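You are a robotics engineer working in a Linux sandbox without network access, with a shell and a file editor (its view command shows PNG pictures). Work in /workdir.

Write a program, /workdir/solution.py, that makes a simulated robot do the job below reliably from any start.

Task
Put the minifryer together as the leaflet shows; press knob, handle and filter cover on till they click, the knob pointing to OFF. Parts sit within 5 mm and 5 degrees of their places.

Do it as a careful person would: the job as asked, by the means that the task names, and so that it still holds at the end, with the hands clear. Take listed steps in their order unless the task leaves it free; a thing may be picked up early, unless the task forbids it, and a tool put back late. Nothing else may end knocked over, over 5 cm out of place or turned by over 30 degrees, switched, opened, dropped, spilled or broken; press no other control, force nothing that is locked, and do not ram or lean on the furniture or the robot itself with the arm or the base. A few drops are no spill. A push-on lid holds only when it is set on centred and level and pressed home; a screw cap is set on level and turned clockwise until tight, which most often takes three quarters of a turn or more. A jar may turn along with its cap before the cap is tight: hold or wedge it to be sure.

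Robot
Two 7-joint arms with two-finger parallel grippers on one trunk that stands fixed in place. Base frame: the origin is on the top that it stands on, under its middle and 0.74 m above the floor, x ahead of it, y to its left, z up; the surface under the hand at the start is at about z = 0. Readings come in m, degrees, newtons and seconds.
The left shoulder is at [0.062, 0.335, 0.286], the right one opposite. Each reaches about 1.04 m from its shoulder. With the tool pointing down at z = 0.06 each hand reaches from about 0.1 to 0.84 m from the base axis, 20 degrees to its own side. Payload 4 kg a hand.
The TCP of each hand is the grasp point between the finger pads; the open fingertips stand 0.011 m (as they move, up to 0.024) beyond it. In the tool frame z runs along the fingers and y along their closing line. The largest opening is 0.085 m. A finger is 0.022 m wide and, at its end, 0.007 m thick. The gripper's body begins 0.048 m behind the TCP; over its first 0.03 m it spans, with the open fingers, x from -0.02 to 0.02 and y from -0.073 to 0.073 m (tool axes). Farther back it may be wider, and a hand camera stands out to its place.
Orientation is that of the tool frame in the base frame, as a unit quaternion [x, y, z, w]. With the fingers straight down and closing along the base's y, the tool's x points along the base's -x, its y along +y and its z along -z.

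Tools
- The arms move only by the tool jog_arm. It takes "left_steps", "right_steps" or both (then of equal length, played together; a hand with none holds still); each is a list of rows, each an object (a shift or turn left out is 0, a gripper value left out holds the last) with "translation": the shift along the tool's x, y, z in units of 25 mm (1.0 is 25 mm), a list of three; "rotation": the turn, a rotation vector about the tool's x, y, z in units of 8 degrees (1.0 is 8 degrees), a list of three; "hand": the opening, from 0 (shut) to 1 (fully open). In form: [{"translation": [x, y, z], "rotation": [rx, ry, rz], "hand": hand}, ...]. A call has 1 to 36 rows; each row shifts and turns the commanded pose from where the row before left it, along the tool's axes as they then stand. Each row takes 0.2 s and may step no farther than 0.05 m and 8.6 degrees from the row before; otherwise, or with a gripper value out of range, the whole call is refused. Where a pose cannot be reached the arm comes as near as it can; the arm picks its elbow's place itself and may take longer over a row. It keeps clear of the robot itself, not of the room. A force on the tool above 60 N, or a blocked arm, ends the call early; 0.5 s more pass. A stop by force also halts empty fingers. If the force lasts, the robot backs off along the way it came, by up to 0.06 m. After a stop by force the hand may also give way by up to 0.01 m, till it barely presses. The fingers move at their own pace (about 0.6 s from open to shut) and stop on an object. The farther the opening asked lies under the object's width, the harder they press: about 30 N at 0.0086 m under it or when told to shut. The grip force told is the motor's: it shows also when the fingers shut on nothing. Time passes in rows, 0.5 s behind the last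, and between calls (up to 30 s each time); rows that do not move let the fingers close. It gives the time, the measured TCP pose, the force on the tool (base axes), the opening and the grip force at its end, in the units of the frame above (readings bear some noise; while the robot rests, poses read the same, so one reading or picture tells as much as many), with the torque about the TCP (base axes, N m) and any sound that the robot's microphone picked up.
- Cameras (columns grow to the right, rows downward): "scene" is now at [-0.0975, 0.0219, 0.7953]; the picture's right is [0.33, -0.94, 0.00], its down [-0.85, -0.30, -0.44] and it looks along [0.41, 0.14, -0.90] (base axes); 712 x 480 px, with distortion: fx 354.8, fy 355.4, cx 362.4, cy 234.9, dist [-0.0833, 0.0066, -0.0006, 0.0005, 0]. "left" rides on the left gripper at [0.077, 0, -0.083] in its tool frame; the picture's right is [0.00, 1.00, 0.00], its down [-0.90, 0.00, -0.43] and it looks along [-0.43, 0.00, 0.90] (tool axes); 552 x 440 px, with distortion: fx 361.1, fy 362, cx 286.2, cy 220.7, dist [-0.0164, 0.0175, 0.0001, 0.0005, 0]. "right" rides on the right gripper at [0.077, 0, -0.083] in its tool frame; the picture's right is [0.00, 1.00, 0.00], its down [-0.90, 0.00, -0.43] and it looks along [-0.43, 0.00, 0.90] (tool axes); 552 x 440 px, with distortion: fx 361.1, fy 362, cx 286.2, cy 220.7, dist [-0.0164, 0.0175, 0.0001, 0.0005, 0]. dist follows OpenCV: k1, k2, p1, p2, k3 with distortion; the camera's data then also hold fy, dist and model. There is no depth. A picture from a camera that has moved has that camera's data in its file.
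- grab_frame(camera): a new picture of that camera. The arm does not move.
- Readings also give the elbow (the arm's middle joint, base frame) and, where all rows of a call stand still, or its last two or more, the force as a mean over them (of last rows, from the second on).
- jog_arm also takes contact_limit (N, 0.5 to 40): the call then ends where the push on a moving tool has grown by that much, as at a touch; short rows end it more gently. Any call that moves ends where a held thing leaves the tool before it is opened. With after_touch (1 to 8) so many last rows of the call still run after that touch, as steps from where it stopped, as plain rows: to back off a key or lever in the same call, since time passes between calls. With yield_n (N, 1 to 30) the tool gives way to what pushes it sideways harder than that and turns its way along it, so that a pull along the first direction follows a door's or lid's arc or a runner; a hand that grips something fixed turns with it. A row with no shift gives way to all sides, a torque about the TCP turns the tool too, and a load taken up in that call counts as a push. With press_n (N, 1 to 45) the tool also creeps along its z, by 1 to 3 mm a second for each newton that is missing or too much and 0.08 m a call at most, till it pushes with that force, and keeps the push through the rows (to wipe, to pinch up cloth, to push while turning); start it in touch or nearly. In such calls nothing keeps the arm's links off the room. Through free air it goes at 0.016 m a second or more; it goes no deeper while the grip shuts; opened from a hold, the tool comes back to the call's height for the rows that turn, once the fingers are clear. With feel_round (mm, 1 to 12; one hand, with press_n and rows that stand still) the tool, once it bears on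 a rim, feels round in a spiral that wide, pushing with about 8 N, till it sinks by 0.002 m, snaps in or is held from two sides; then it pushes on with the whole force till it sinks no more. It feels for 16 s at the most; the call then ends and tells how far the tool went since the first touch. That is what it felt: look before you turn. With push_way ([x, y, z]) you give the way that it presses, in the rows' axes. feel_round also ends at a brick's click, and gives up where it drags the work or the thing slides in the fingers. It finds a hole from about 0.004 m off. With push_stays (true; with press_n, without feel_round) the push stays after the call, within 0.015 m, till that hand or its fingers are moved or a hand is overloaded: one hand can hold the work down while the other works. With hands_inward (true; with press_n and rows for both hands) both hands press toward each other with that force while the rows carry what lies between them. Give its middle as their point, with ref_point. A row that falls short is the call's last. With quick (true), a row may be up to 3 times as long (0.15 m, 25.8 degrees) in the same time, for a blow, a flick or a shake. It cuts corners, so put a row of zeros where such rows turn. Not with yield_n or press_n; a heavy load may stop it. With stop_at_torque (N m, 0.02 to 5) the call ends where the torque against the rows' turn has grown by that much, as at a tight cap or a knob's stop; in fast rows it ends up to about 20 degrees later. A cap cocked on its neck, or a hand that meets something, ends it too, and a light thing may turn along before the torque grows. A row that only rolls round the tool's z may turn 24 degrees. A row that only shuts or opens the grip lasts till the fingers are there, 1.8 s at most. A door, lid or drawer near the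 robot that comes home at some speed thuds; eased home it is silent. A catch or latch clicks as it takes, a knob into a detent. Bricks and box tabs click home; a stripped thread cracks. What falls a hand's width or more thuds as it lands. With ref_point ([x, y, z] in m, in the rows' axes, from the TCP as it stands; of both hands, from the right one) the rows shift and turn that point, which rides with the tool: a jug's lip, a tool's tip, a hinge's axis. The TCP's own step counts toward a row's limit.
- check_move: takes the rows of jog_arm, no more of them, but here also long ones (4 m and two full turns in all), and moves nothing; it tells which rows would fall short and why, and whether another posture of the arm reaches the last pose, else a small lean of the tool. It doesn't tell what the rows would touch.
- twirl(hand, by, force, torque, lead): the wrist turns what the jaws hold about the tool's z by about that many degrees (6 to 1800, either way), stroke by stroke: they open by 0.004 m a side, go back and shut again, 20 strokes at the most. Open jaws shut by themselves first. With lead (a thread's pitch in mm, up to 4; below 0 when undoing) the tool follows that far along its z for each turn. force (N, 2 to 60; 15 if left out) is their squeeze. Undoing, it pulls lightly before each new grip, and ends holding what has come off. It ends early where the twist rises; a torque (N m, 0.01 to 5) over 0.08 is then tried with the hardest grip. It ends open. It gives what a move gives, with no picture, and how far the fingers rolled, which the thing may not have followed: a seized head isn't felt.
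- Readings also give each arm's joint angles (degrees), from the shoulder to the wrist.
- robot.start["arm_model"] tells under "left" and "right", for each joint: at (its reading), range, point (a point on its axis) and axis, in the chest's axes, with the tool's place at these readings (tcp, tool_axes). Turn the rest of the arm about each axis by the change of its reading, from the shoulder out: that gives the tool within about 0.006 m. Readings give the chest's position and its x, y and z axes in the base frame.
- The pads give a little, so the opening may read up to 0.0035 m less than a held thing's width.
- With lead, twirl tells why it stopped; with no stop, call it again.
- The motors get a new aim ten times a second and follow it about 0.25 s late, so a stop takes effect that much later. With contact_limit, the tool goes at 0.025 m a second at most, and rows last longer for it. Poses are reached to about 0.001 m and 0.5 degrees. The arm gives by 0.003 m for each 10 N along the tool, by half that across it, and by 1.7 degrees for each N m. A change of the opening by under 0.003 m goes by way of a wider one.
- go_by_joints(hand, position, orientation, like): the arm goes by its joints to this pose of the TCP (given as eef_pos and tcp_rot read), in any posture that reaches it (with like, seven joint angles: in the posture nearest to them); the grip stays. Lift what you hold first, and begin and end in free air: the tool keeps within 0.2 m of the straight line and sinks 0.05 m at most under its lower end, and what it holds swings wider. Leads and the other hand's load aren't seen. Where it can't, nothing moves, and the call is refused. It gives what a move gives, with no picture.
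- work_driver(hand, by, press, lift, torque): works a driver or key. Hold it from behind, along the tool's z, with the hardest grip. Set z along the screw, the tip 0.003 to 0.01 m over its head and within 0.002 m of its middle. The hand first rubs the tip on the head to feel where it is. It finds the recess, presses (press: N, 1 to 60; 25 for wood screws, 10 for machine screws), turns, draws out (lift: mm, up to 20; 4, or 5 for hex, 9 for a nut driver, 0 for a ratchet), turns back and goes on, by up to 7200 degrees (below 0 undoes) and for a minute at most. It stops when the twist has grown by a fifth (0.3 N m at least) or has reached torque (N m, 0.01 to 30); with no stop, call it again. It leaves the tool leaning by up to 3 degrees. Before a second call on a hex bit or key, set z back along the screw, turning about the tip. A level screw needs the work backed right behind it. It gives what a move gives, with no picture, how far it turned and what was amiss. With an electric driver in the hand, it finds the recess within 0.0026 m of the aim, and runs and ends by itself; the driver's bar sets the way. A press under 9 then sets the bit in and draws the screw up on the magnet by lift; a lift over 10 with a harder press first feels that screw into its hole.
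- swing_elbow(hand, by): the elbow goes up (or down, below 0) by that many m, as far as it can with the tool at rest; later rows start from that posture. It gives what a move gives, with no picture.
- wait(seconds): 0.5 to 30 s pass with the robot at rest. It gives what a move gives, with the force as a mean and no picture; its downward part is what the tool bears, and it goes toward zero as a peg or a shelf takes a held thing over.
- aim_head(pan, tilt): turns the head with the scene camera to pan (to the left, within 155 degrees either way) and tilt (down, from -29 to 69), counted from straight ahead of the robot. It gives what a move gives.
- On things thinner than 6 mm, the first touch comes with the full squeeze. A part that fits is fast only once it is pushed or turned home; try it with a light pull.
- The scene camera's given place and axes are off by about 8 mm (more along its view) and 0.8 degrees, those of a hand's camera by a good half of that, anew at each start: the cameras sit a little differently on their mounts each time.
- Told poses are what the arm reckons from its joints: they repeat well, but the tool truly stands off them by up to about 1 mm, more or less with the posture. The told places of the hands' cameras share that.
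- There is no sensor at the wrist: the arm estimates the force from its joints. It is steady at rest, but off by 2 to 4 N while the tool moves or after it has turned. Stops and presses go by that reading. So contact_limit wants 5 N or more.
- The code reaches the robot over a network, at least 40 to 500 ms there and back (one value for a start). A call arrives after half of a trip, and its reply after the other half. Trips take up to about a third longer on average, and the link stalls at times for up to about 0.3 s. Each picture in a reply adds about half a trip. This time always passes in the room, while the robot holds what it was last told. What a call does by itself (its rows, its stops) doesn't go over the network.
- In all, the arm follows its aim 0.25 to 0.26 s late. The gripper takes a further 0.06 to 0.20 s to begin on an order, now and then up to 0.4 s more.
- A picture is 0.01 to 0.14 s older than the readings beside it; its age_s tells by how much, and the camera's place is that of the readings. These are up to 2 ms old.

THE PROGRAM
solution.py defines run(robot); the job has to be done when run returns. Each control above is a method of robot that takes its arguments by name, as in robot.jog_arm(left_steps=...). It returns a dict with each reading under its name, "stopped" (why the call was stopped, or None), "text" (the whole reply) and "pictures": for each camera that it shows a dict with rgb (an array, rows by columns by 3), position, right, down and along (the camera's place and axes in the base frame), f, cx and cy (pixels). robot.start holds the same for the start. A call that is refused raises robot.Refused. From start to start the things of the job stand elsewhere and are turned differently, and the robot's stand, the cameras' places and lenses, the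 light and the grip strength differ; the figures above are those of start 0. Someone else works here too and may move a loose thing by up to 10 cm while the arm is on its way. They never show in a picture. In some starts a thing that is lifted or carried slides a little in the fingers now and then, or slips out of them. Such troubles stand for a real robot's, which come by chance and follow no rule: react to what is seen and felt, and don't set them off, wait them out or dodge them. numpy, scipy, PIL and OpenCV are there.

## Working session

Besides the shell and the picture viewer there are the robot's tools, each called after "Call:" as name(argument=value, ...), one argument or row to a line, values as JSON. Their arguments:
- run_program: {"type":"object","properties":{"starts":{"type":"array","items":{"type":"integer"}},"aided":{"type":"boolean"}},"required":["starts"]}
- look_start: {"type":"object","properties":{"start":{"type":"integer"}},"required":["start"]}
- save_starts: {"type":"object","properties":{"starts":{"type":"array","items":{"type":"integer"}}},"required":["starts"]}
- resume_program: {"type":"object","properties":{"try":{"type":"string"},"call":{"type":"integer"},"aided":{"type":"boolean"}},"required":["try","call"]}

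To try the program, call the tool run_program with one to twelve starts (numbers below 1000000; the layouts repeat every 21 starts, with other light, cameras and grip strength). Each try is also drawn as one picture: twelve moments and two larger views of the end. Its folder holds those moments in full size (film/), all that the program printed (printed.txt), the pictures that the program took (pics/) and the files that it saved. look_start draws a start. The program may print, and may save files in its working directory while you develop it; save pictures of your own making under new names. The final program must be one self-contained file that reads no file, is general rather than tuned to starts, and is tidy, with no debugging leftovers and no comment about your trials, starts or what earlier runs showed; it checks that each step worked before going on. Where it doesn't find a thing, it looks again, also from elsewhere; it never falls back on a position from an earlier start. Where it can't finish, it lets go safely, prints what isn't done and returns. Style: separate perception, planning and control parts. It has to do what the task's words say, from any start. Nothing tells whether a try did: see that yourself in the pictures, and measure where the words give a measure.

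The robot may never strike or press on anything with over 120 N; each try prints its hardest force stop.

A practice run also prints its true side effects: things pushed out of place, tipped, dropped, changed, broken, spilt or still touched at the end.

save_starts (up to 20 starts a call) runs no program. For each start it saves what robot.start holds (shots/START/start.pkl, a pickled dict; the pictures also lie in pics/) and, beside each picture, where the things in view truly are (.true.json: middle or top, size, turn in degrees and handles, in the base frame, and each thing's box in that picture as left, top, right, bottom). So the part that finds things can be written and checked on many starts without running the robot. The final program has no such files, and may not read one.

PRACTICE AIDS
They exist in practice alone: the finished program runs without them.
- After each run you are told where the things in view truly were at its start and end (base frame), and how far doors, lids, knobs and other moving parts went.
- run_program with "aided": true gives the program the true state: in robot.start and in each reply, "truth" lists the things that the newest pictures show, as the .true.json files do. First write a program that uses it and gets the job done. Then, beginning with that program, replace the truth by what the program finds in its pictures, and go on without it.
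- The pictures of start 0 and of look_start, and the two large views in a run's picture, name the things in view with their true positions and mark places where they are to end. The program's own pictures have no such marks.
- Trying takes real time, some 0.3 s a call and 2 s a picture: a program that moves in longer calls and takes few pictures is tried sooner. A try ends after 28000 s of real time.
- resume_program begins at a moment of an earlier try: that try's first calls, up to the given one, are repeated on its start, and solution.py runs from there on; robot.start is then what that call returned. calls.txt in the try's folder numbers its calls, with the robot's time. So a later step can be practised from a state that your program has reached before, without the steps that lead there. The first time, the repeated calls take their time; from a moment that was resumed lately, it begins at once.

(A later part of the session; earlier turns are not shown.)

View /tmp/m0.png

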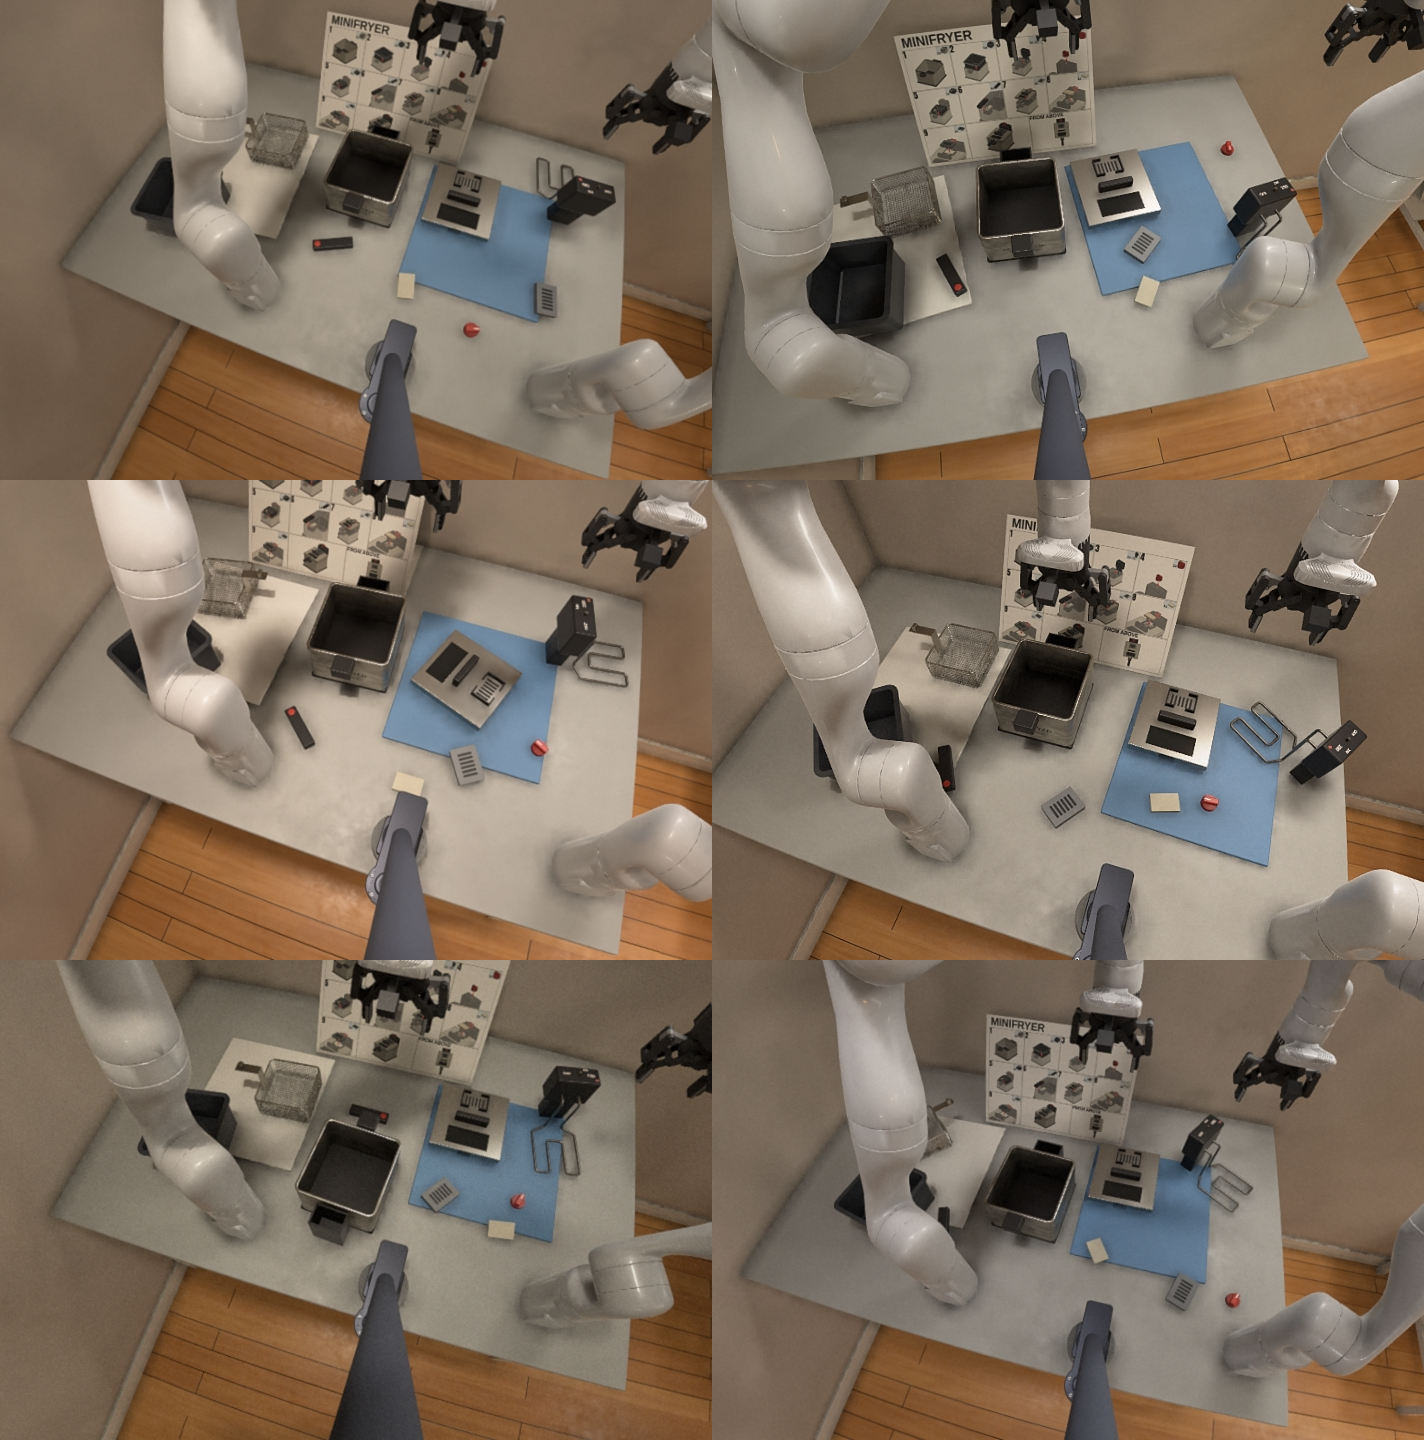

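View /tmp/m6.png

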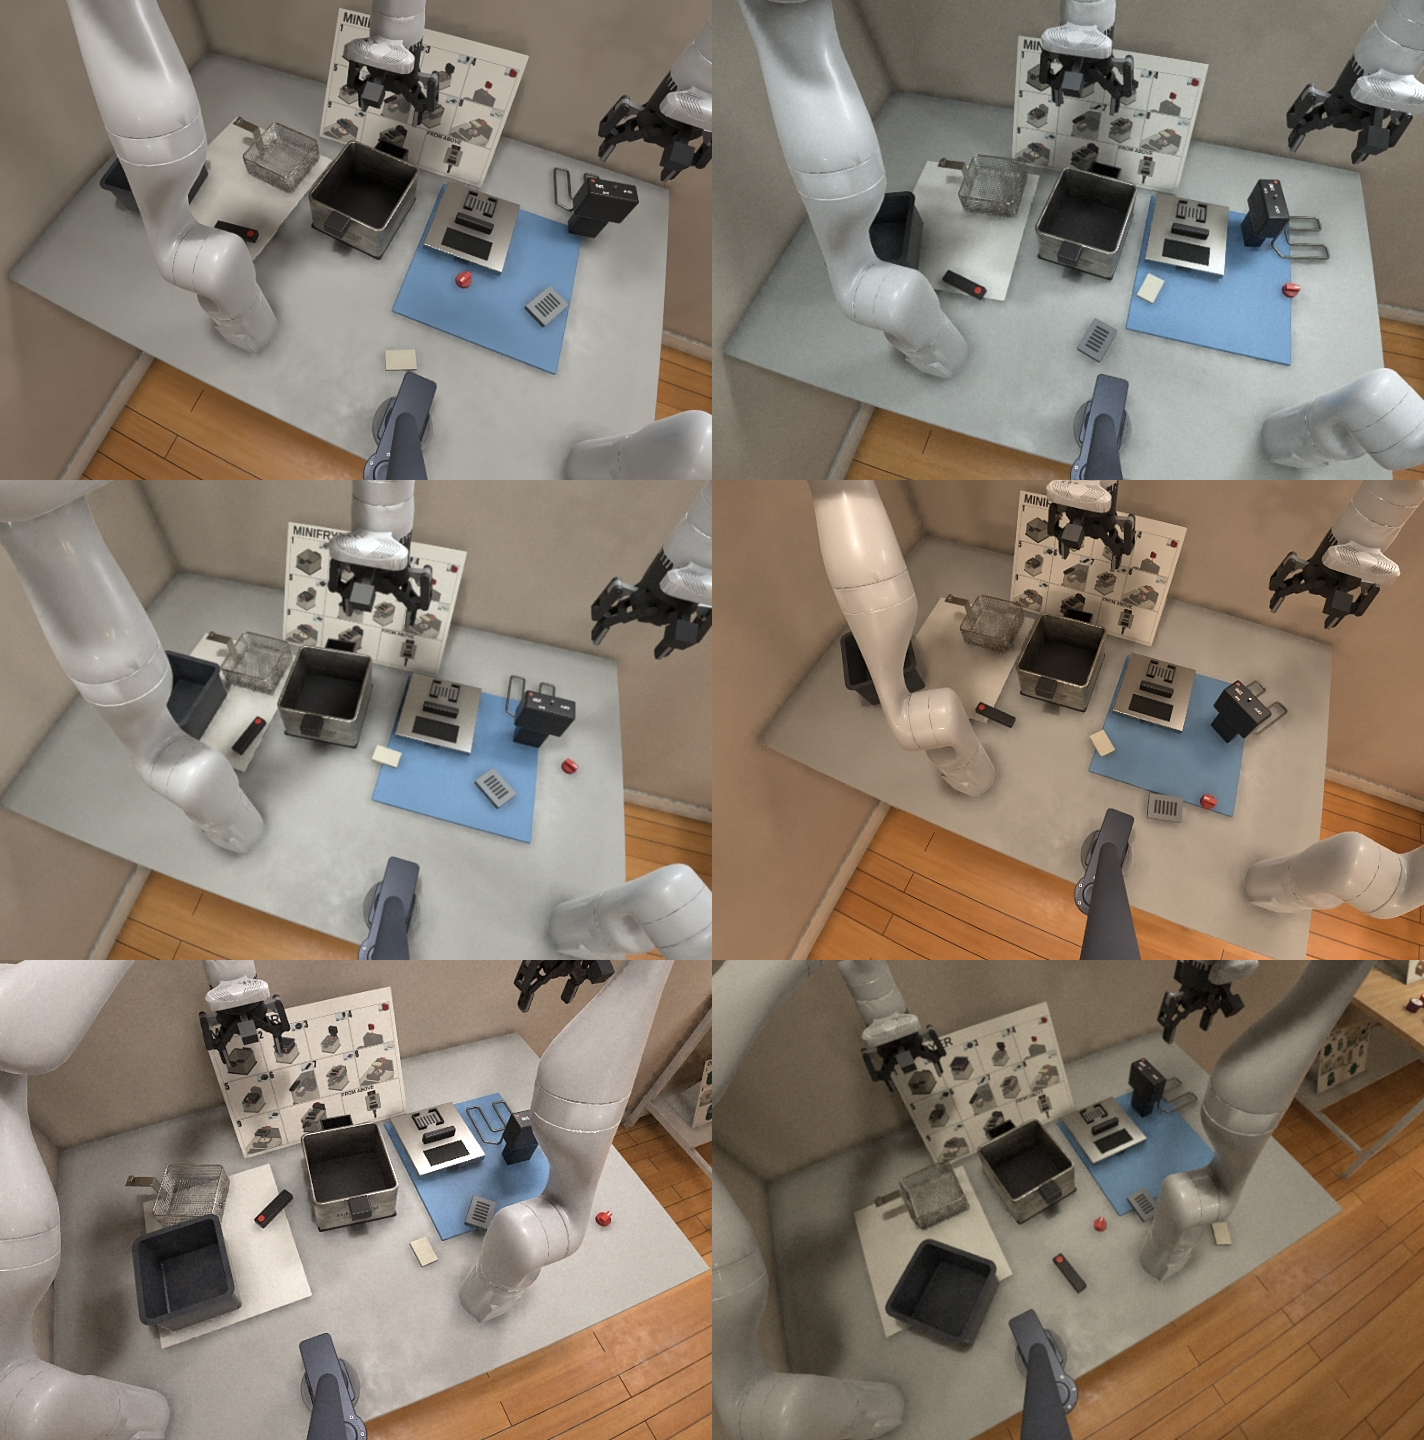

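```bash
mkdir -p /workdir/dev; cd /workdir; cat > dev/base0.py <<'E'
import numpy as np, cv2, pickle, os, time
from scipy.spatial.transform import Rotation as Rot
def Rz(d): return Rot.from_euler('z',d,degrees=True).as_matrix()
def Ry(d): return Rot.from_euler('y',d,degrees=True).as_matrix()
def Rx(d): return Rot.from_euler('x',d,degrees=True).as_matrix()
DOWN=np.diag([-1.,1,-1])
CAMP=np.array([0.077,0,-0.083]); CAMA=np.array([-0.4315,0,0.9021])
class Bot:
    def __init__(s,robot):
        s.r=robot; s.last=robot.start
    def pose(s,h):
        return np.array(s.last[h+'_eef_pos']),Rot.from_quat(s.last[h+'_tcp_rot']).as_matrix()
    def rows(s,p0,R0,p1,R1,step=0.04,ang=8.0,hand=None):
        rv=Rot.from_matrix(R0.T@R1).as_rotvec()
        n=max(1,int(np.ceil(np.linalg.norm(p1-p0)/step)),int(np.ceil(np.degrees(np.linalg.norm(rv))/ang)))
        rows=[];R=R0
        for i in range(n):
            r={'translation':list(map(float,R.T@(p1-p0)/n/0.025)),'rotation':list(map(float,np.degrees(rv)/n/8))}
            if hand is not None: r['hand']=hand
            rows.append(r); R=R@Rot.from_rotvec(rv/n).as_matrix()
        return rows
    def move(s,h,p1,R1=None,step=0.04,hand=None,**kw):
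        p0,R0=s.pose(h); p1=np.array(p1,float)
        if R1 is None: R1=R0
        rows=s.rows(p0,R0,p1,R1,step,hand=hand)
        for i in range(0,len(rows),36):
            s.last=s.r.jog_arm(**{h+'_steps':rows[i:i+36]},**kw)
            if s.last['stopped']: print('STOP',s.last['stopped']); break
        p,R=s.pose(h)
        print(h,'move',p1.round(4),'err',(1000*(p-p1)).round(1),round(np.degrees(Rot.from_matrix(R.T@R1).magnitude()),2),s.last[h+'_joint angles'],list(s.last.get('pictures',{})),s.last['t'])
        return s.last
    def view(s,h,target,dist,R):
        cam=np.array(target)-R@CAMA*dist
        s.move(h,cam-R@CAMP,R)
        return s.r.grab_frame(camera=h)
E
cat dev/base0.py > solution.py; cat >> solution.py <<'E'
def run(robot):
    b=Bot(robot)
    print(os.getcwd(), os.listdir('.'), os.cpu_count(), [a for a in dir(robot) if not a.startswith('_')])
    print(robot.start.get('truth'))
    b.move('right',[0.35,-0.45,0.4])
    print(b.last['text'])
    for row,(x,z,pit) in enumerate([(0.675,0.195,-33),(0.63,0.12,-30),(0.585,0.045,-15)]):
        for col in (range(4) if row%2==0 else range(3,-1,-1)):
            y=0.125+0.15-0.1*col
            r=b.view('left',[x,y,z],0.17 if row<2 else 0.18,Ry(pit)@DOWN)
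    print(r['text']); print(r.keys())
    b.view('left',[0.63,0.125,0.13],0.36,Ry(-30)@DOWN)
E
```

```text
(no output)
```

Call:
run_program(
  starts=[4],
  aided=true,
)

```text
start 4: the program ran to its end; ended at 25 s after 27 calls; force stops 0; side effects: none; picture: runs/003_start4/film.png
truly, at the start (base frame, m): minifryer housing middle [0.195, 0.13, 0.062], turned 86.0 degrees; oil pan middle [0.2, 0.507, 0.058], turned 97.0 degrees; control head middle [0.461, -0.311, 0.085], turned -78.0 degrees; small fry basket middle [0.384, 0.371, 0.06], turned -177.0 degrees; minifryer lid middle [0.435, -0.101, 0.034], turned -90.0 degrees; grease filter middle [0.191, -0.218, 0.011], turned 98.0 degrees; heat knob middle [0.266, -0.245, 0.019], turned 160.0 degrees; basket handle middle [0.394, 0.141, 0.009], turned 178.0 degrees; filter cover middle [0.232, -0.071, 0.015], turned -36.0 degrees; blue prep board middle [0.365, -0.171, 0.004], turned -90.0 degrees; minifryer leaflet middle [0.648, 0.125, 0.133], turned -89.0 degrees
truly, at the end (base frame, m): minifryer housing middle [0.195, 0.13, 0.062], turned 86.0 degrees; oil pan middle [0.2, 0.507, 0.058], turned 97.0 degrees; control head middle [0.461, -0.311, 0.085], turned -78.0 degrees; small fry basket middle [0.384, 0.371, 0.06], turned -177.0 degrees; minifryer lid middle [0.435, -0.101, 0.034], turned -90.0 degrees; grease filter middle [0.191, -0.218, 0.011], turned 98.0 degrees; heat knob middle [0.266, -0.245, 0.019], turned 160.0 degrees; basket handle middle [0.394, 0.141, 0.009], turned 178.0 degrees; filter cover middle [0.232, -0.071, 0.015], turned -36.0 degrees; minifryer leaflet middle [0.648, 0.125, 0.133], turned -89.0 degrees; blue prep board middle [0.365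, -0.171, 0.004], turned -90.0 degrees; white prep board middle [0.365, 0.424, 0.004], turned -90.0 degrees
 0.133], 'size': [0.42, 0.193, 0.265], 'yaw': -89.0, 'tilt': 0, 'foot_top_z': [0.0, 0.265]}]
right move [ 0.35 -0.45  0.4 ] err [-0.6 -0.7 -0.1] 0.32 [93.0, -39.3, 61.4, 91.1, 35.3, 106.4, 153.4] [] 1.5
t: 1.5
left_eef_pos: [0.3642, 0.0937, 0.3442]
left_tcp_rot: [0.0, 1.0, 0.0, 0.0]
left_wrist_force: [-0.1, 0.6, 0.0]
left_torque: [-0.07, -0.06, -0.01]
left_width: 0.0852
left_finger_force: 0.0
left_joint angles: [24.1, 11.0, -16.7, 87.8, 3.2, 81.7, 138.9]
left_elbow: [0.134, 0.3029, 0.6991]
right_eef_pos: [0.3494, -0.4507, 0.3999]
right_tcp_rot: [0.0, 1.0, 0.002, 0.003]
right_wrist_force: [-0.2, -0.1, -1.4]
right_torque: [0.14, 0.17, -0.01]
right_width: 0.0852
right_finger_force: 0.1
right_joint angles: [93.0, -39.3, 61.4, 91.1, 35.3, 106.4, 153.4]
right_elbow: [0.0819, -0.5911, 0.615]
right joints allow a turn about the tool's z of: [360.0, -30.0]
chest position: [-0.0, 0.0, 0.2858]
chest axes: [[1.0, 0.0, 0.0], [0.0, 1.0, 0.0], [0.0, 0.0, 1.0]]
head pan, tilt: [16.1, 68.8]
left move [0.6397 0.275  0.256 ] err [ 0.2 -0.4  0.1] 0.16 [1.7, 20.9, -7.6, 100.7, 15.6, 26.8, 160.1] [] 4.2
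left move [0.6397 0.175  0.256 ] err [-0.  -0.3  0.3] 0.34 [21.1, 23.3, 0.7, 96.7, 22.0, 30.4, 143.1] [] 5.8
left move [0.6397 0.075  0.256 ] err [ 0.5  0.1 -0.6] 0.26 [32.9, 28.7, 2.1, 87.5, 25.7, 37.9, 131.6] [] 7.3
left move [ 0.6397 -0.025   0.256 ] err [-1.5  0.  -0.1] 0.36 [43.1, 36.1, 4.0, 74.4, 26.0, 46.6, 125.5] [] 8.9
left move [ 0.598  -0.025   0.1828] err [ 0.2 -0.1 -0.4] 0.63 [45.5, 37.4, 4.8, 85.4, 28.2, 37.3, 118.5] [] 10.4
left move [0.598  0.075  0.1828] err [-0.9 -0.5  0.8] 0.4 [36.8, 30.5, 5.1, 98.2, 27.7, 28.5, 125.2] [] 12.0
left move [0.598  0.175  0.1828] err [-0.3  1.5  0.1] 0.5 [22.9, 25.7, 1.6, 107.0, 28.1, 21.7, 134.1] [] 13.6
left move [0.598  0.275  0.1828] err [ 0.5 -0.3  1.3] 0.4 [3.4, 23.3, -6.6, 111.7, 26.4, 16.8, 147.8] [] 15.3
left move [0.5638 0.275  0.1215] err [-0.7 -0.3 -0.8] 0.37 [-1.7, 31.2, -12.9, 106.3, 18.4, 29.4, 156.8] [] 16.9
left move [0.5638 0.175  0.1215] err [ 1.2 -0.4  0.7] 0.26 [13.0, 33.3, -10.5, 101.2, 20.6, 33.6, 143.1] [] 18.4
left move [0.5638 0.075  0.1215] err [-0.   0.2 -0.6] 0.35 [25.9, 37.5, -8.0, 92.6, 20.4, 39.1, 133.3] [] 20.0
left move [ 0.5638 -0.025   0.1215] err [-0.3  0.4  0.6] 0.21 [36.0, 43.7, -6.7, 79.4, 19.4, 47.3, 127.7] [] 21.5
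taken
dict_keys(['stopped', 'text', 'taken', 'truth', 'pictures'])
left move [0.4413 0.125  0.3002] err [-0.4 -0.3 -1.2] 0.42 [37.5, 3.2, -4.4, 112.9, 28.5, 44.2, 120.7] [] 24.6
```

```bash
cd /workdir; ls runs/003_start4 runs/003_start4/pics; head -c 900 runs/003_start4/printed.txt; cat runs/003_start4/calls.txt | head; cat > dev/mont.py <<'E'
import sys,cv2,numpy as np
# mont.py out cols scale rot files...
out,cols,scale,rot=sys.argv[1],int(sys.argv[2]),float(sys.argv[3]),int(sys.argv[4])
ims=[]
for f in sys.argv[5:]:
    i=cv2.imread(f)
    if rot: i=i[::-1,::-1].copy()
    i=cv2.resize(i,None,fx=scale,fy=scale,interpolation=cv2.INTER_CUBIC if scale>1 else cv2.INTER_AREA)
    cv2.putText(i,f.split('/')[-1][:-4],(3,13),0,0.45,(0,255,255),1)
    ims.append(i)
H=max(i.shape[0] for i in ims);W=max(i.shape[1] for i in ims)
ims=[cv2.copyMakeBorder(i,0,H-i.shape[0],0,W-i.shape[1],0) for i in ims]
while len(ims)%cols: ims.append(ims[0]*0)
cv2.imwrite(out,np.vstack([np.hstack(ims[i:i+cols]) for i in range(0,len(ims),cols)]))
E
F=($(ls runs/003_start4/pics/*left.png)); echo ${F[@]}
```

```text
runs/003_start4:
calls.txt
film
film.png
pics
printed.txt
solution.py

runs/003_start4/pics:
000_left.json
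000_left.png
000_right.json
000_right.png
000_scene.json
000_scene.png
003_left.json
003_left.png
006_left.json
006_left.png
008_left.json
008_left.png
010_left.json
010_left.png
012_left.json
012_left.png
015_left.json
015_left.png
017_left.json
017_left.png
019_left.json
019_left.png
021_left.json
021_left.png
024_left.json
024_left.png
026_left.json
026_left.png
028_left.json
028_left.png
031_left.json
031_left.png
/workdir/runs/003_start4 ['.link', 'solution.py', 'printed.txt', 'pics'] 2 ['Refused', 'start']
[{'name': 'minifryer housing', 'centre': [0.195, 0.13, 0.062], 'size': [0.172, 0.265, 0.124], 'yaw': 86.0, 'tilt': 0, 'foot_top_z': [0.0, 0.124]}, {'name': 'oil pan', 'centre': [0.2, 0.507, 0.058], 'size': [0.168, 0.178, 0.1], 'yaw': 97.0, 'tilt': 0, 'foot_top_z': [0.008, 0.108]}, {'name': 'control head', 'centre': [0.461, -0.311, 0.085], 'size': [0.117, 0.199, 0.156], 'yaw': -78.0, 'tilt': 0, 'foot_top_z': [0.007, 0.163]}, {'name': 'small fry basket', 'centre': [0.384, 0.371, 0.06], 'size': [0.13, 0.187, 0.104], 'yaw': -177.0, 'tilt': 0, 'foot_top_z': [0.008, 0.112]}, {'name': 'minifryer lid', 'centre': [0.435, -0.101, 0.034], 'size': [0.168, 0.178, 0.052], 'yaw': -90.0, 'tilt': 0, 'foot_top_z': [0.008, 0.06]}, {'name': 'grease filter', 'centre': [0.191, -0.218, 0.011], 'size': [0.057, 0.037,1 1.5 s jog_arm
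2 4.2 s jog_arm
3 4.4 s grab_frame
4 5.8 s jog_arm
5 5.9 s grab_frame
6 7.3 s jog_arm
7 7.5 s grab_frame
8 8.9 s jog_arm
9 9.1 s grab_frame
10 10.4 s jog_arm
runs/003_start4/pics/000_left.png runs/003_start4/pics/003_left.png runs/003_start4/pics/006_left.png runs/003_start4/pics/008_left.png runs/003_start4/pics/010_left.png runs/003_start4/pics/012_left.png runs/003_start4/pics/015_left.png runs/003_start4/pics/017_left.png runs/003_start4/pics/019_left.png runs/003_start4/pics/021_left.png runs/003_start4/pics/024_left.png runs/003_start4/pics/026_left.png runs/003_start4/pics/028_left.png runs/003_start4/pics/031_left.png
```

```bash
cd /workdir; F=($(ls runs/003_start4/pics/*left.png)); python3 dev/mont.py /tmp/a.png 2 1.4 1 ${F[1]} ${F[2]} ${F[3]} ${F[4]}; python3 dev/mont.py /tmp/b.png 2 1.4 1 ${F[8]} ${F[7]} ${F[6]} ${F[5]}; python3 dev/mont.py /tmp/c.png 2 1.4 1 ${F[9]} ${F[10]} ${F[11]} ${F[13]}
```

```text
(no output)
```

View /tmp/a.png

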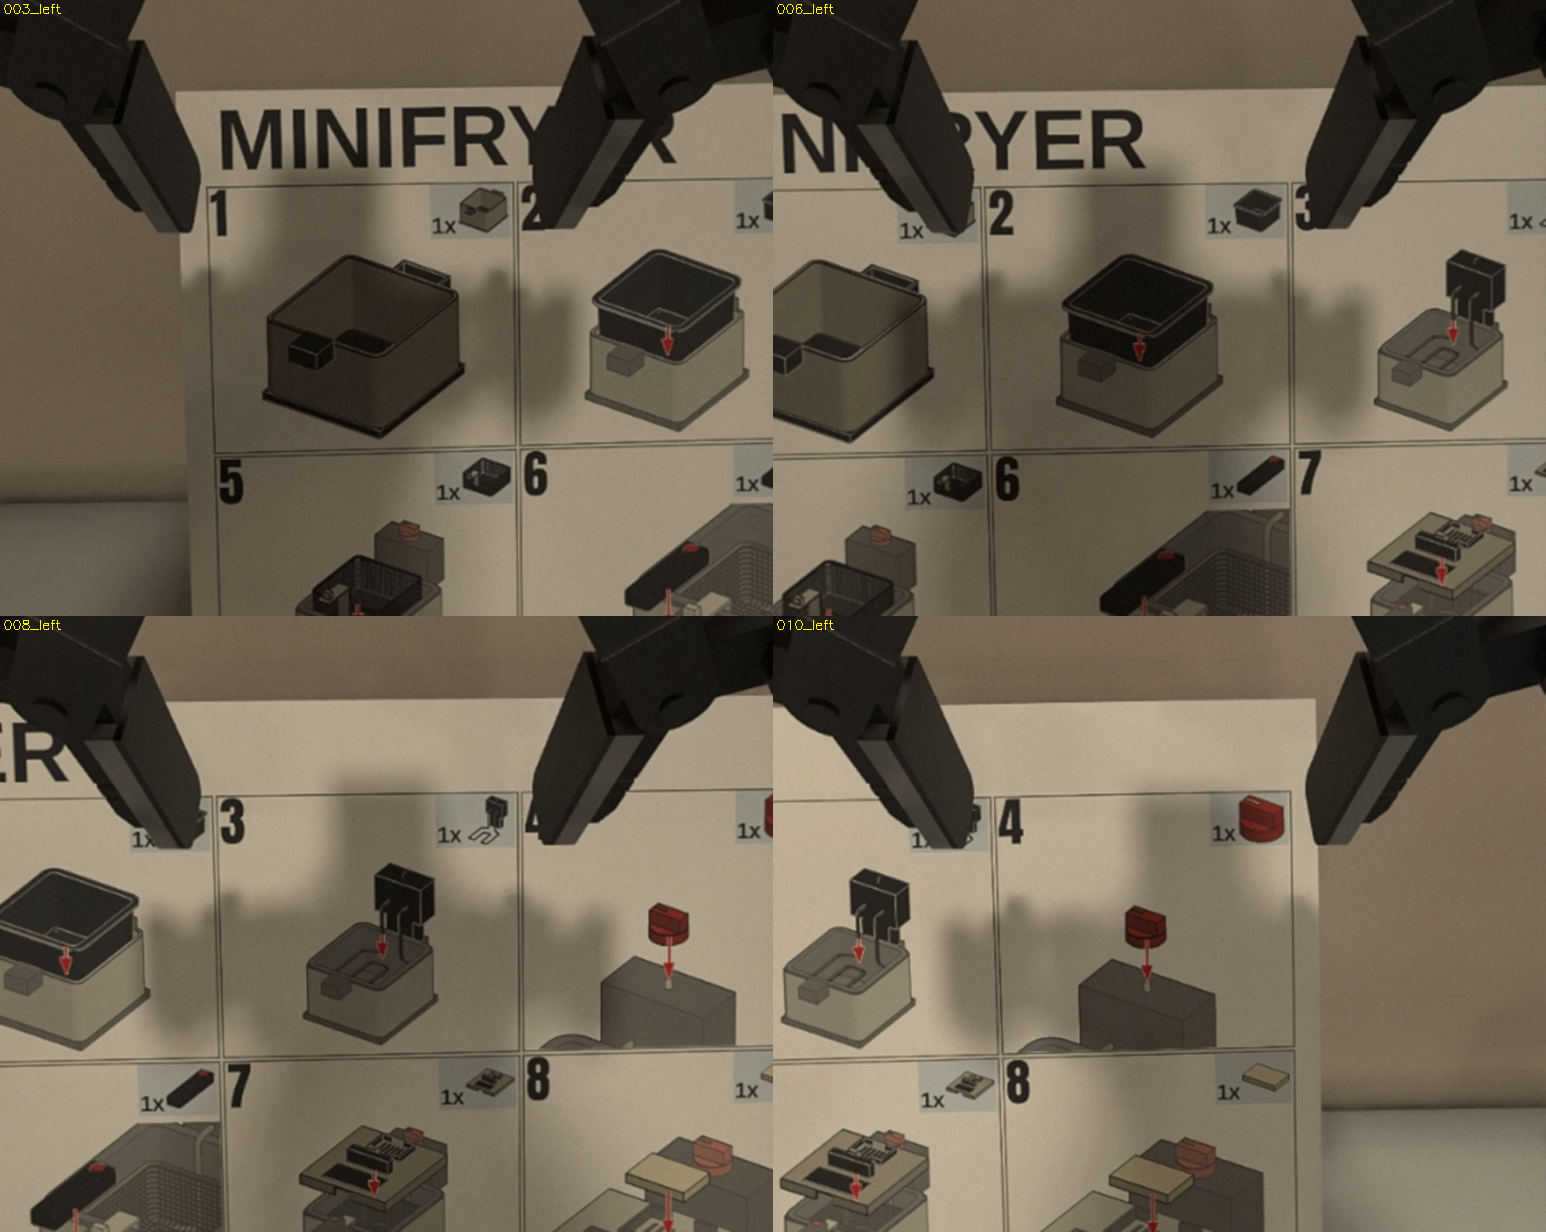

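View /tmp/b.png

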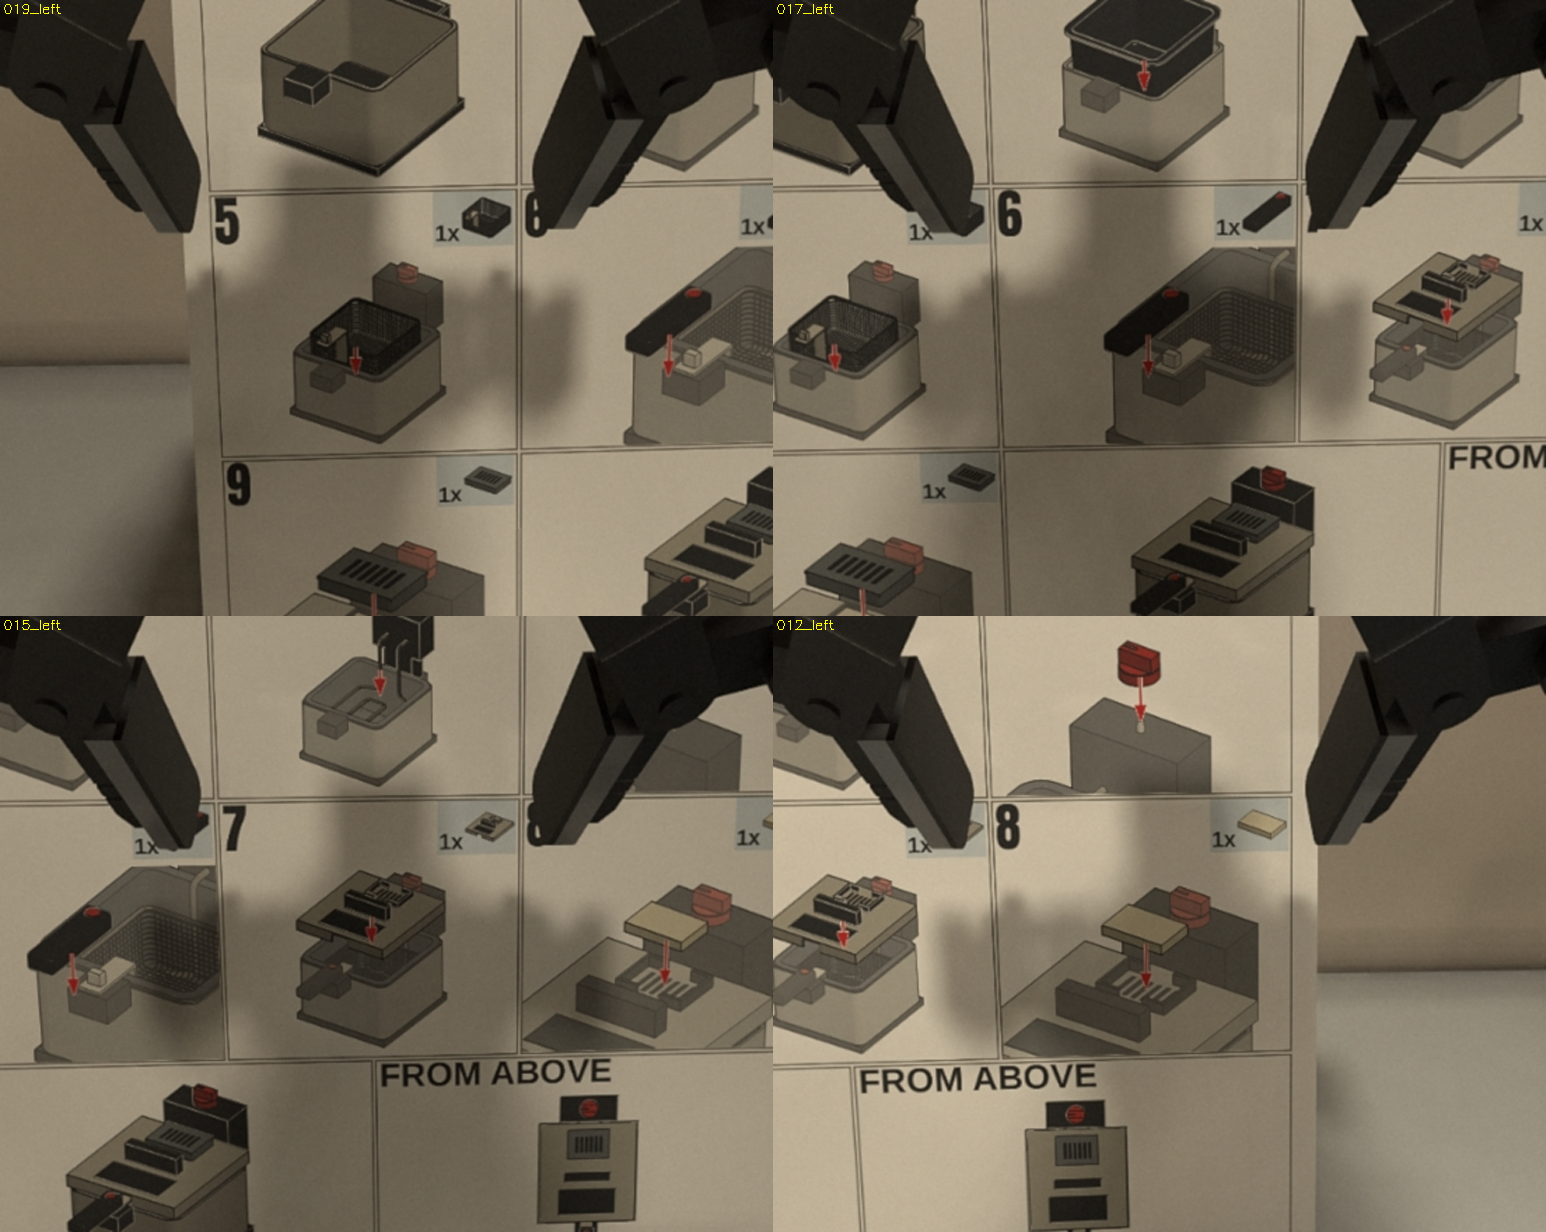

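View /tmp/c.png

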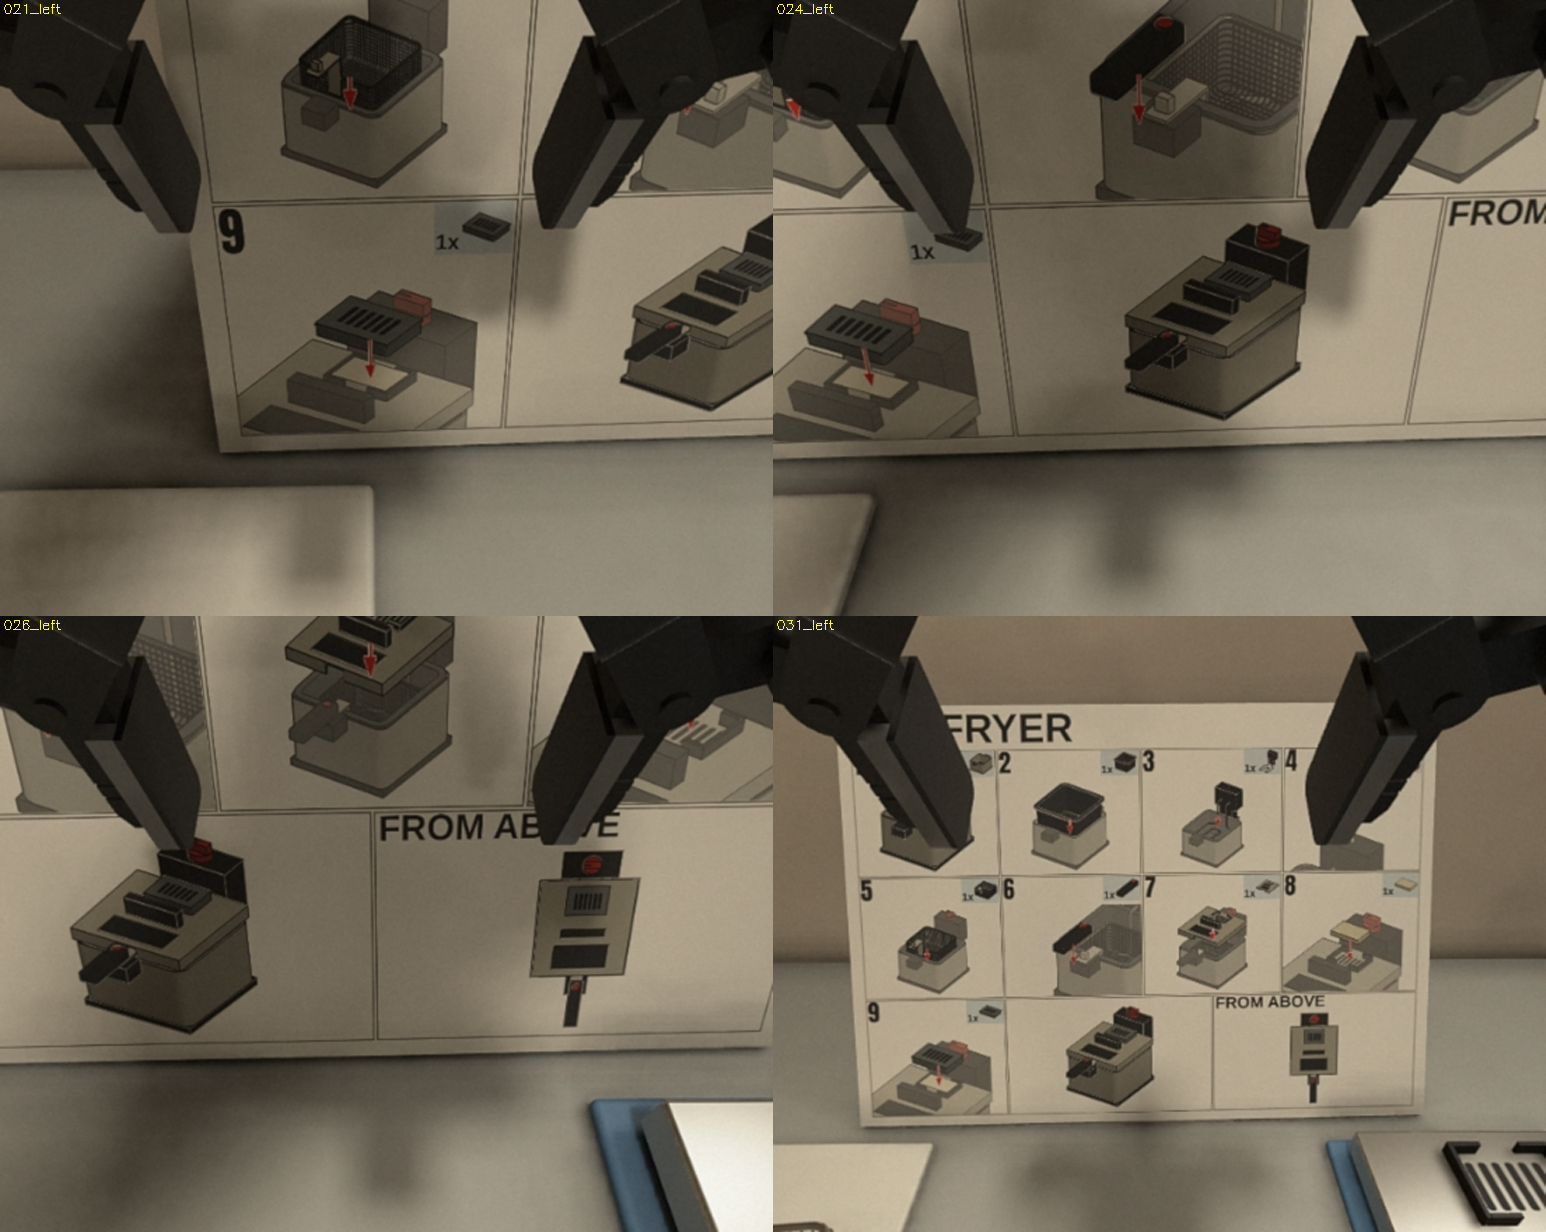

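```bash
cd /workdir; cat >> dev/base0.py <<'E'
    def snap(s,h,tag):
        r=s.r.grab_frame(camera=h)
        d=dict(r['pictures'][h]); d['tool']=s.pose(h) if h!='scene' else None; d['truth']=r.get('truth'); d['hand']=h; d['width']=s.last.get(h+'_width')
        d['q']=s.last.get(h+'_joint angles')
        os.makedirs('v',exist_ok=True)
        pickle.dump(d,open(f'v/{tag}.pkl','wb')); cv2.imwrite(f'v/{tag}.png',d['rgb'][:,:,::-1])
        return d
    def hview(s,h,target,dist,R,tag):
        p=np.array(target)-R@CAMA*dist-R@CAMP
        p0,R0=s.pose(h)
        if p0[2]<0.3: s.move(h,[p0[0],p0[1],0.33])
        try:
            s.last=s.r.go_by_joints(hand=h,position=[p[0],p[1],max(p[2],0.33)],orientation=list(Rot.from_matrix(R).as_quat()))
        except s.r.Refused as e:
            print('refused',tag,e); return
        s.move(h,p,R)
        s.last=s.r.wait(seconds=0.5)
        return s.snap(h,tag)
E
cat dev/base0.py > solution.py; cat >> solution.py <<'E'
def run(robot):
    b=Bot(robot)
    T={t['name']:t for t in robot.start['truth']}
    b.move('right',[0.35,-0.45,0.4])
    def tour(h,name,tag,dist,dz=0,pitch=15):
        c=np.array(T[name]['centre'])+[0,0,dz]
        b.hview(h,c,dist,Ry(25.5)@DOWN,f'{tag}_top')
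        for az in (0,60,120,180,240,300):
            b.hview(h,c,dist,Rz(az)@Ry(-pitch if az not in (120,180,240) else -5)@DOWN,f'{tag}_{az:03d}')
    tour('left','minifryer housing','housing',0.33,0.02)
    tour('left','oil pan','pan',0.30,0.01)
    tour('left','small fry basket','basket',0.27,0.0)
    b.move('left',[0.4,0.55,0.4])
    tour('right','minifryer lid','lid',0.26)
    tour('right','control head','head',0.30)
    tour('right','grease filter','filter',0.17,pitch=5)
    b.move('right',b.pose('right')[0]+[0,0,0.2])
E
```

```text
(no output)
```

Call:
run_program(
  starts=[7],
  aided=true,
)

```text
start 7: the program ran to its end; ended at 383 s after 210 calls; force stops 0; side effects: none; picture: runs/004_start7/film.png
truly, at the start (base frame, m): minifryer housing middle [0.392, 0.118, 0.062], turned -95.0 degrees; oil pan middle [0.239, 0.54, 0.058], turned 109.0 degrees; control head middle [0.489, -0.317, 0.085], turned 12.0 degrees; small fry basket middle [0.447, 0.386, 0.06], turned -176.0 degrees; minifryer lid middle [0.435, -0.101, 0.034], turned -90.0 degrees; grease filter middle [0.29, -0.041, 0.013], turned 164.0 degrees; heat knob middle [0.355, -0.331, 0.019], turned 97.0 degrees; basket handle middle [0.202, 0.34, 0.017], turned 168.0 degrees; filter cover middle [0.159, 0.043, 0.007], turned 163.0 degrees; minifryer leaflet middle [0.65, 0.145, 0.133], turned -90.0 degrees; blue prep board middle [0.365, -0.171, 0.004], turned -90.0 degrees; white prep board middle [0.35, 0.41, 0.004], turned -86.0 degrees
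truly, at the end (base frame, m): minifryer housing middle [0.392, 0.118, 0.062], turned -95.0 degrees; oil pan middle [0.239, 0.54, 0.058], turned 109.0 degrees; control head middle [0.489, -0.317, 0.085], turned 12.0 degrees; small fry basket middle [0.447, 0.386, 0.06], turned -176.0 degrees; minifryer lid middle [0.435, -0.101, 0.034], turned -90.0 degrees; grease filter middle [0.29, -0.041, 0.013], turned 164.0 degrees; heat knob middle [0.355, -0.331, 0.019], turned 97.0 degrees; basket handle middle [0.202, 0.34, 0.017], turned 168.0 degrees; filter cover middle [0.159, 0.043, 0.007], turned 163.0 degrees; blue prep board middle [0.365, -0.171, 0.004], turned -90.0 degrees; white prep board middle [0.35, 0.41, 0.004], turned -86.0 degrees; minifryer leaflet middle [0.65, 0.145, 0.133], turned -90.0 degrees
, 25.9, -11.1, 81.1, 0.7, 76.2, -54.5] [] 283.9
right move [ 0.5232 -0.3764  0.33  ] err [-0.3  0.2  0.6] 0.11 [-15.2, 24.0, -10.8, 72.3, 0.1, 86.6, -54.6] [] 286.7
right move [ 0.5576 -0.317   0.2673] err [-0.   0.7  0.4] 0.23 [-10.4, 33.2, -21.4, 70.7, 10.9, 83.3, -10.1] [] 291.0
right move [ 0.5573 -0.3165  0.33  ] err [ 0.1 -0.4  0.2] 0.11 [-10.4, 32.0, -23.0, 61.4, 11.1, 93.8, -9.7] [] 293.8
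right move [ 0.5233 -0.2576  0.2673] err [-0.7 -0.3 -0.1] 0.29 [-9.8, 30.2, -35.0, 79.5, 20.4, 79.9, 33.7] [] 298.1
right move [ 0.5225 -0.2577  0.33  ] err [1.  0.  0.2] 0.0 [-9.0, 28.1, -35.2, 70.5, 18.9, 90.0, 36.1] [] 301.0
right move [ 0.4394 -0.2311  0.2527] err [-0.1  0.2  0. ] 0.46 [5.9, 15.8, -26.1, 102.6, 24.5, 65.9, 77.8] [] 305.5
right move [ 0.4392 -0.2312  0.33  ] err [-0.1 -0.3 -0.6] 0.16 [4.6, 11.8, -26.8, 92.5, 20.9, 78.1, 84.1] [] 308.2
right move [ 0.3236 -0.041   0.0749] err [0.6 0.3 0.1] 0.22 [9.5, 52.9, -45.3, 95.2, 18.3, 63.1, 121.8] [] 313.2
right move [ 0.3244 -0.0408  0.33  ] err [-0.4 -1.3  0.3] 0.27 [6.2, 35.0, -55.0, 73.7, 6.5, 98.4, 120.9] [] 316.9
right move [ 0.2875 -0.041   0.0834] err [-1.3 -0.6 -0.4] 0.13 [39.1, 28.9, -21.4, 121.7, 28.2, 31.6, 98.0] [] 321.3
right move [ 0.2865 -0.0415  0.33  ] err [ 0.7  0.5 -0.4] 0.11 [27.8, 7.8, -31.3, 95.4, 8.6, 75.4, 119.3] [] 325.0
right move [ 0.2887 -0.0432  0.0834] err [ 0.8 -0.9 -0.7] 0.18 [-81.4, -63.2, -89.1, 122.9, -71.7, 75.7, -97.1] [] 339.9
right move [ 0.2894 -0.0438  0.33  ] err [-0.3 -0.4  0. ] 0.19 [-73.3, -44.4, -66.8, 96.6, -45.6, 98.6, -116.0] [] 343.6
right move [ 0.2913 -0.0432  0.0834] err [ 0.1 -0.3  0.1] 0.15 [-95.4, -40.7, -119.8, 119.6, -53.7, 52.2, -51.8] [] 348.7
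right move [ 0.2913 -0.0432  0.33  ] err [-0.2  0.4 -0.3] 0.0 [-77.3, -21.6, -98.5, 93.4, -26.5, 84.6, -78.9] [] 352.6
right move [ 0.2925 -0.041   0.0834] err [-0.4  0.8 -0.6] 0.17 [20.2, 36.9, -39.9, 114.4, 28.0, 42.3, -76.4] [] 359.5
right move [ 0.2924 -0.0401  0.33  ] err [-0.6  0.   0.4] 0.2 [7.3, 18.0, -54.9, 89.0, 10.3, 82.7, -62.6] [] 363.2
right move [ 0.2913 -0.0388  0.0834] err [-0.2 -0.9  0.6] 0.33 [35.7, 33.1, -22.9, 113.0, 19.2, 42.8, -10.5] [] 369.6
right move [ 0.2911 -0.0397  0.33  ] err [ 0.4 -0.6 -0.4] 0.23 [29.5, 14.3, -29.0, 87.9, 7.1, 84.5, 1.1] [] 373.3
right move [ 0.2887 -0.0388  0.0834] err [-0.9 -0.2 -0.1] 0.07 [37.2, 32.2, -25.5, 116.2, 28.1, 40.2, 37.9] [] 379.2
right move [ 0.2881 -0.0387  0.2837] err [ 0.4 -0.3 -0.1] 0.49 [27.8, 14.4, -34.7, 97.4, 12.8, 73.4, 54.2] [] 382.6
```

```bash
cd /workdir; V=runs/004_start7/v; python3 dev/mont.py /tmp/a.png 3 1 1 $V/housing_{top,000,060,120,180,240}.png;  python3 dev/mont.py /tmp/b.png 3 1 1 $V/pan_{top,000,060}.png $V/basket_{top,000,060,120,180,240}.png; python3 dev/mont.py /tmp/c.png 3 1 1 $V/head_{top,000,060,120,180,240}.png $V/lid_{top,000,120}.png
```

```text
(no output)
```

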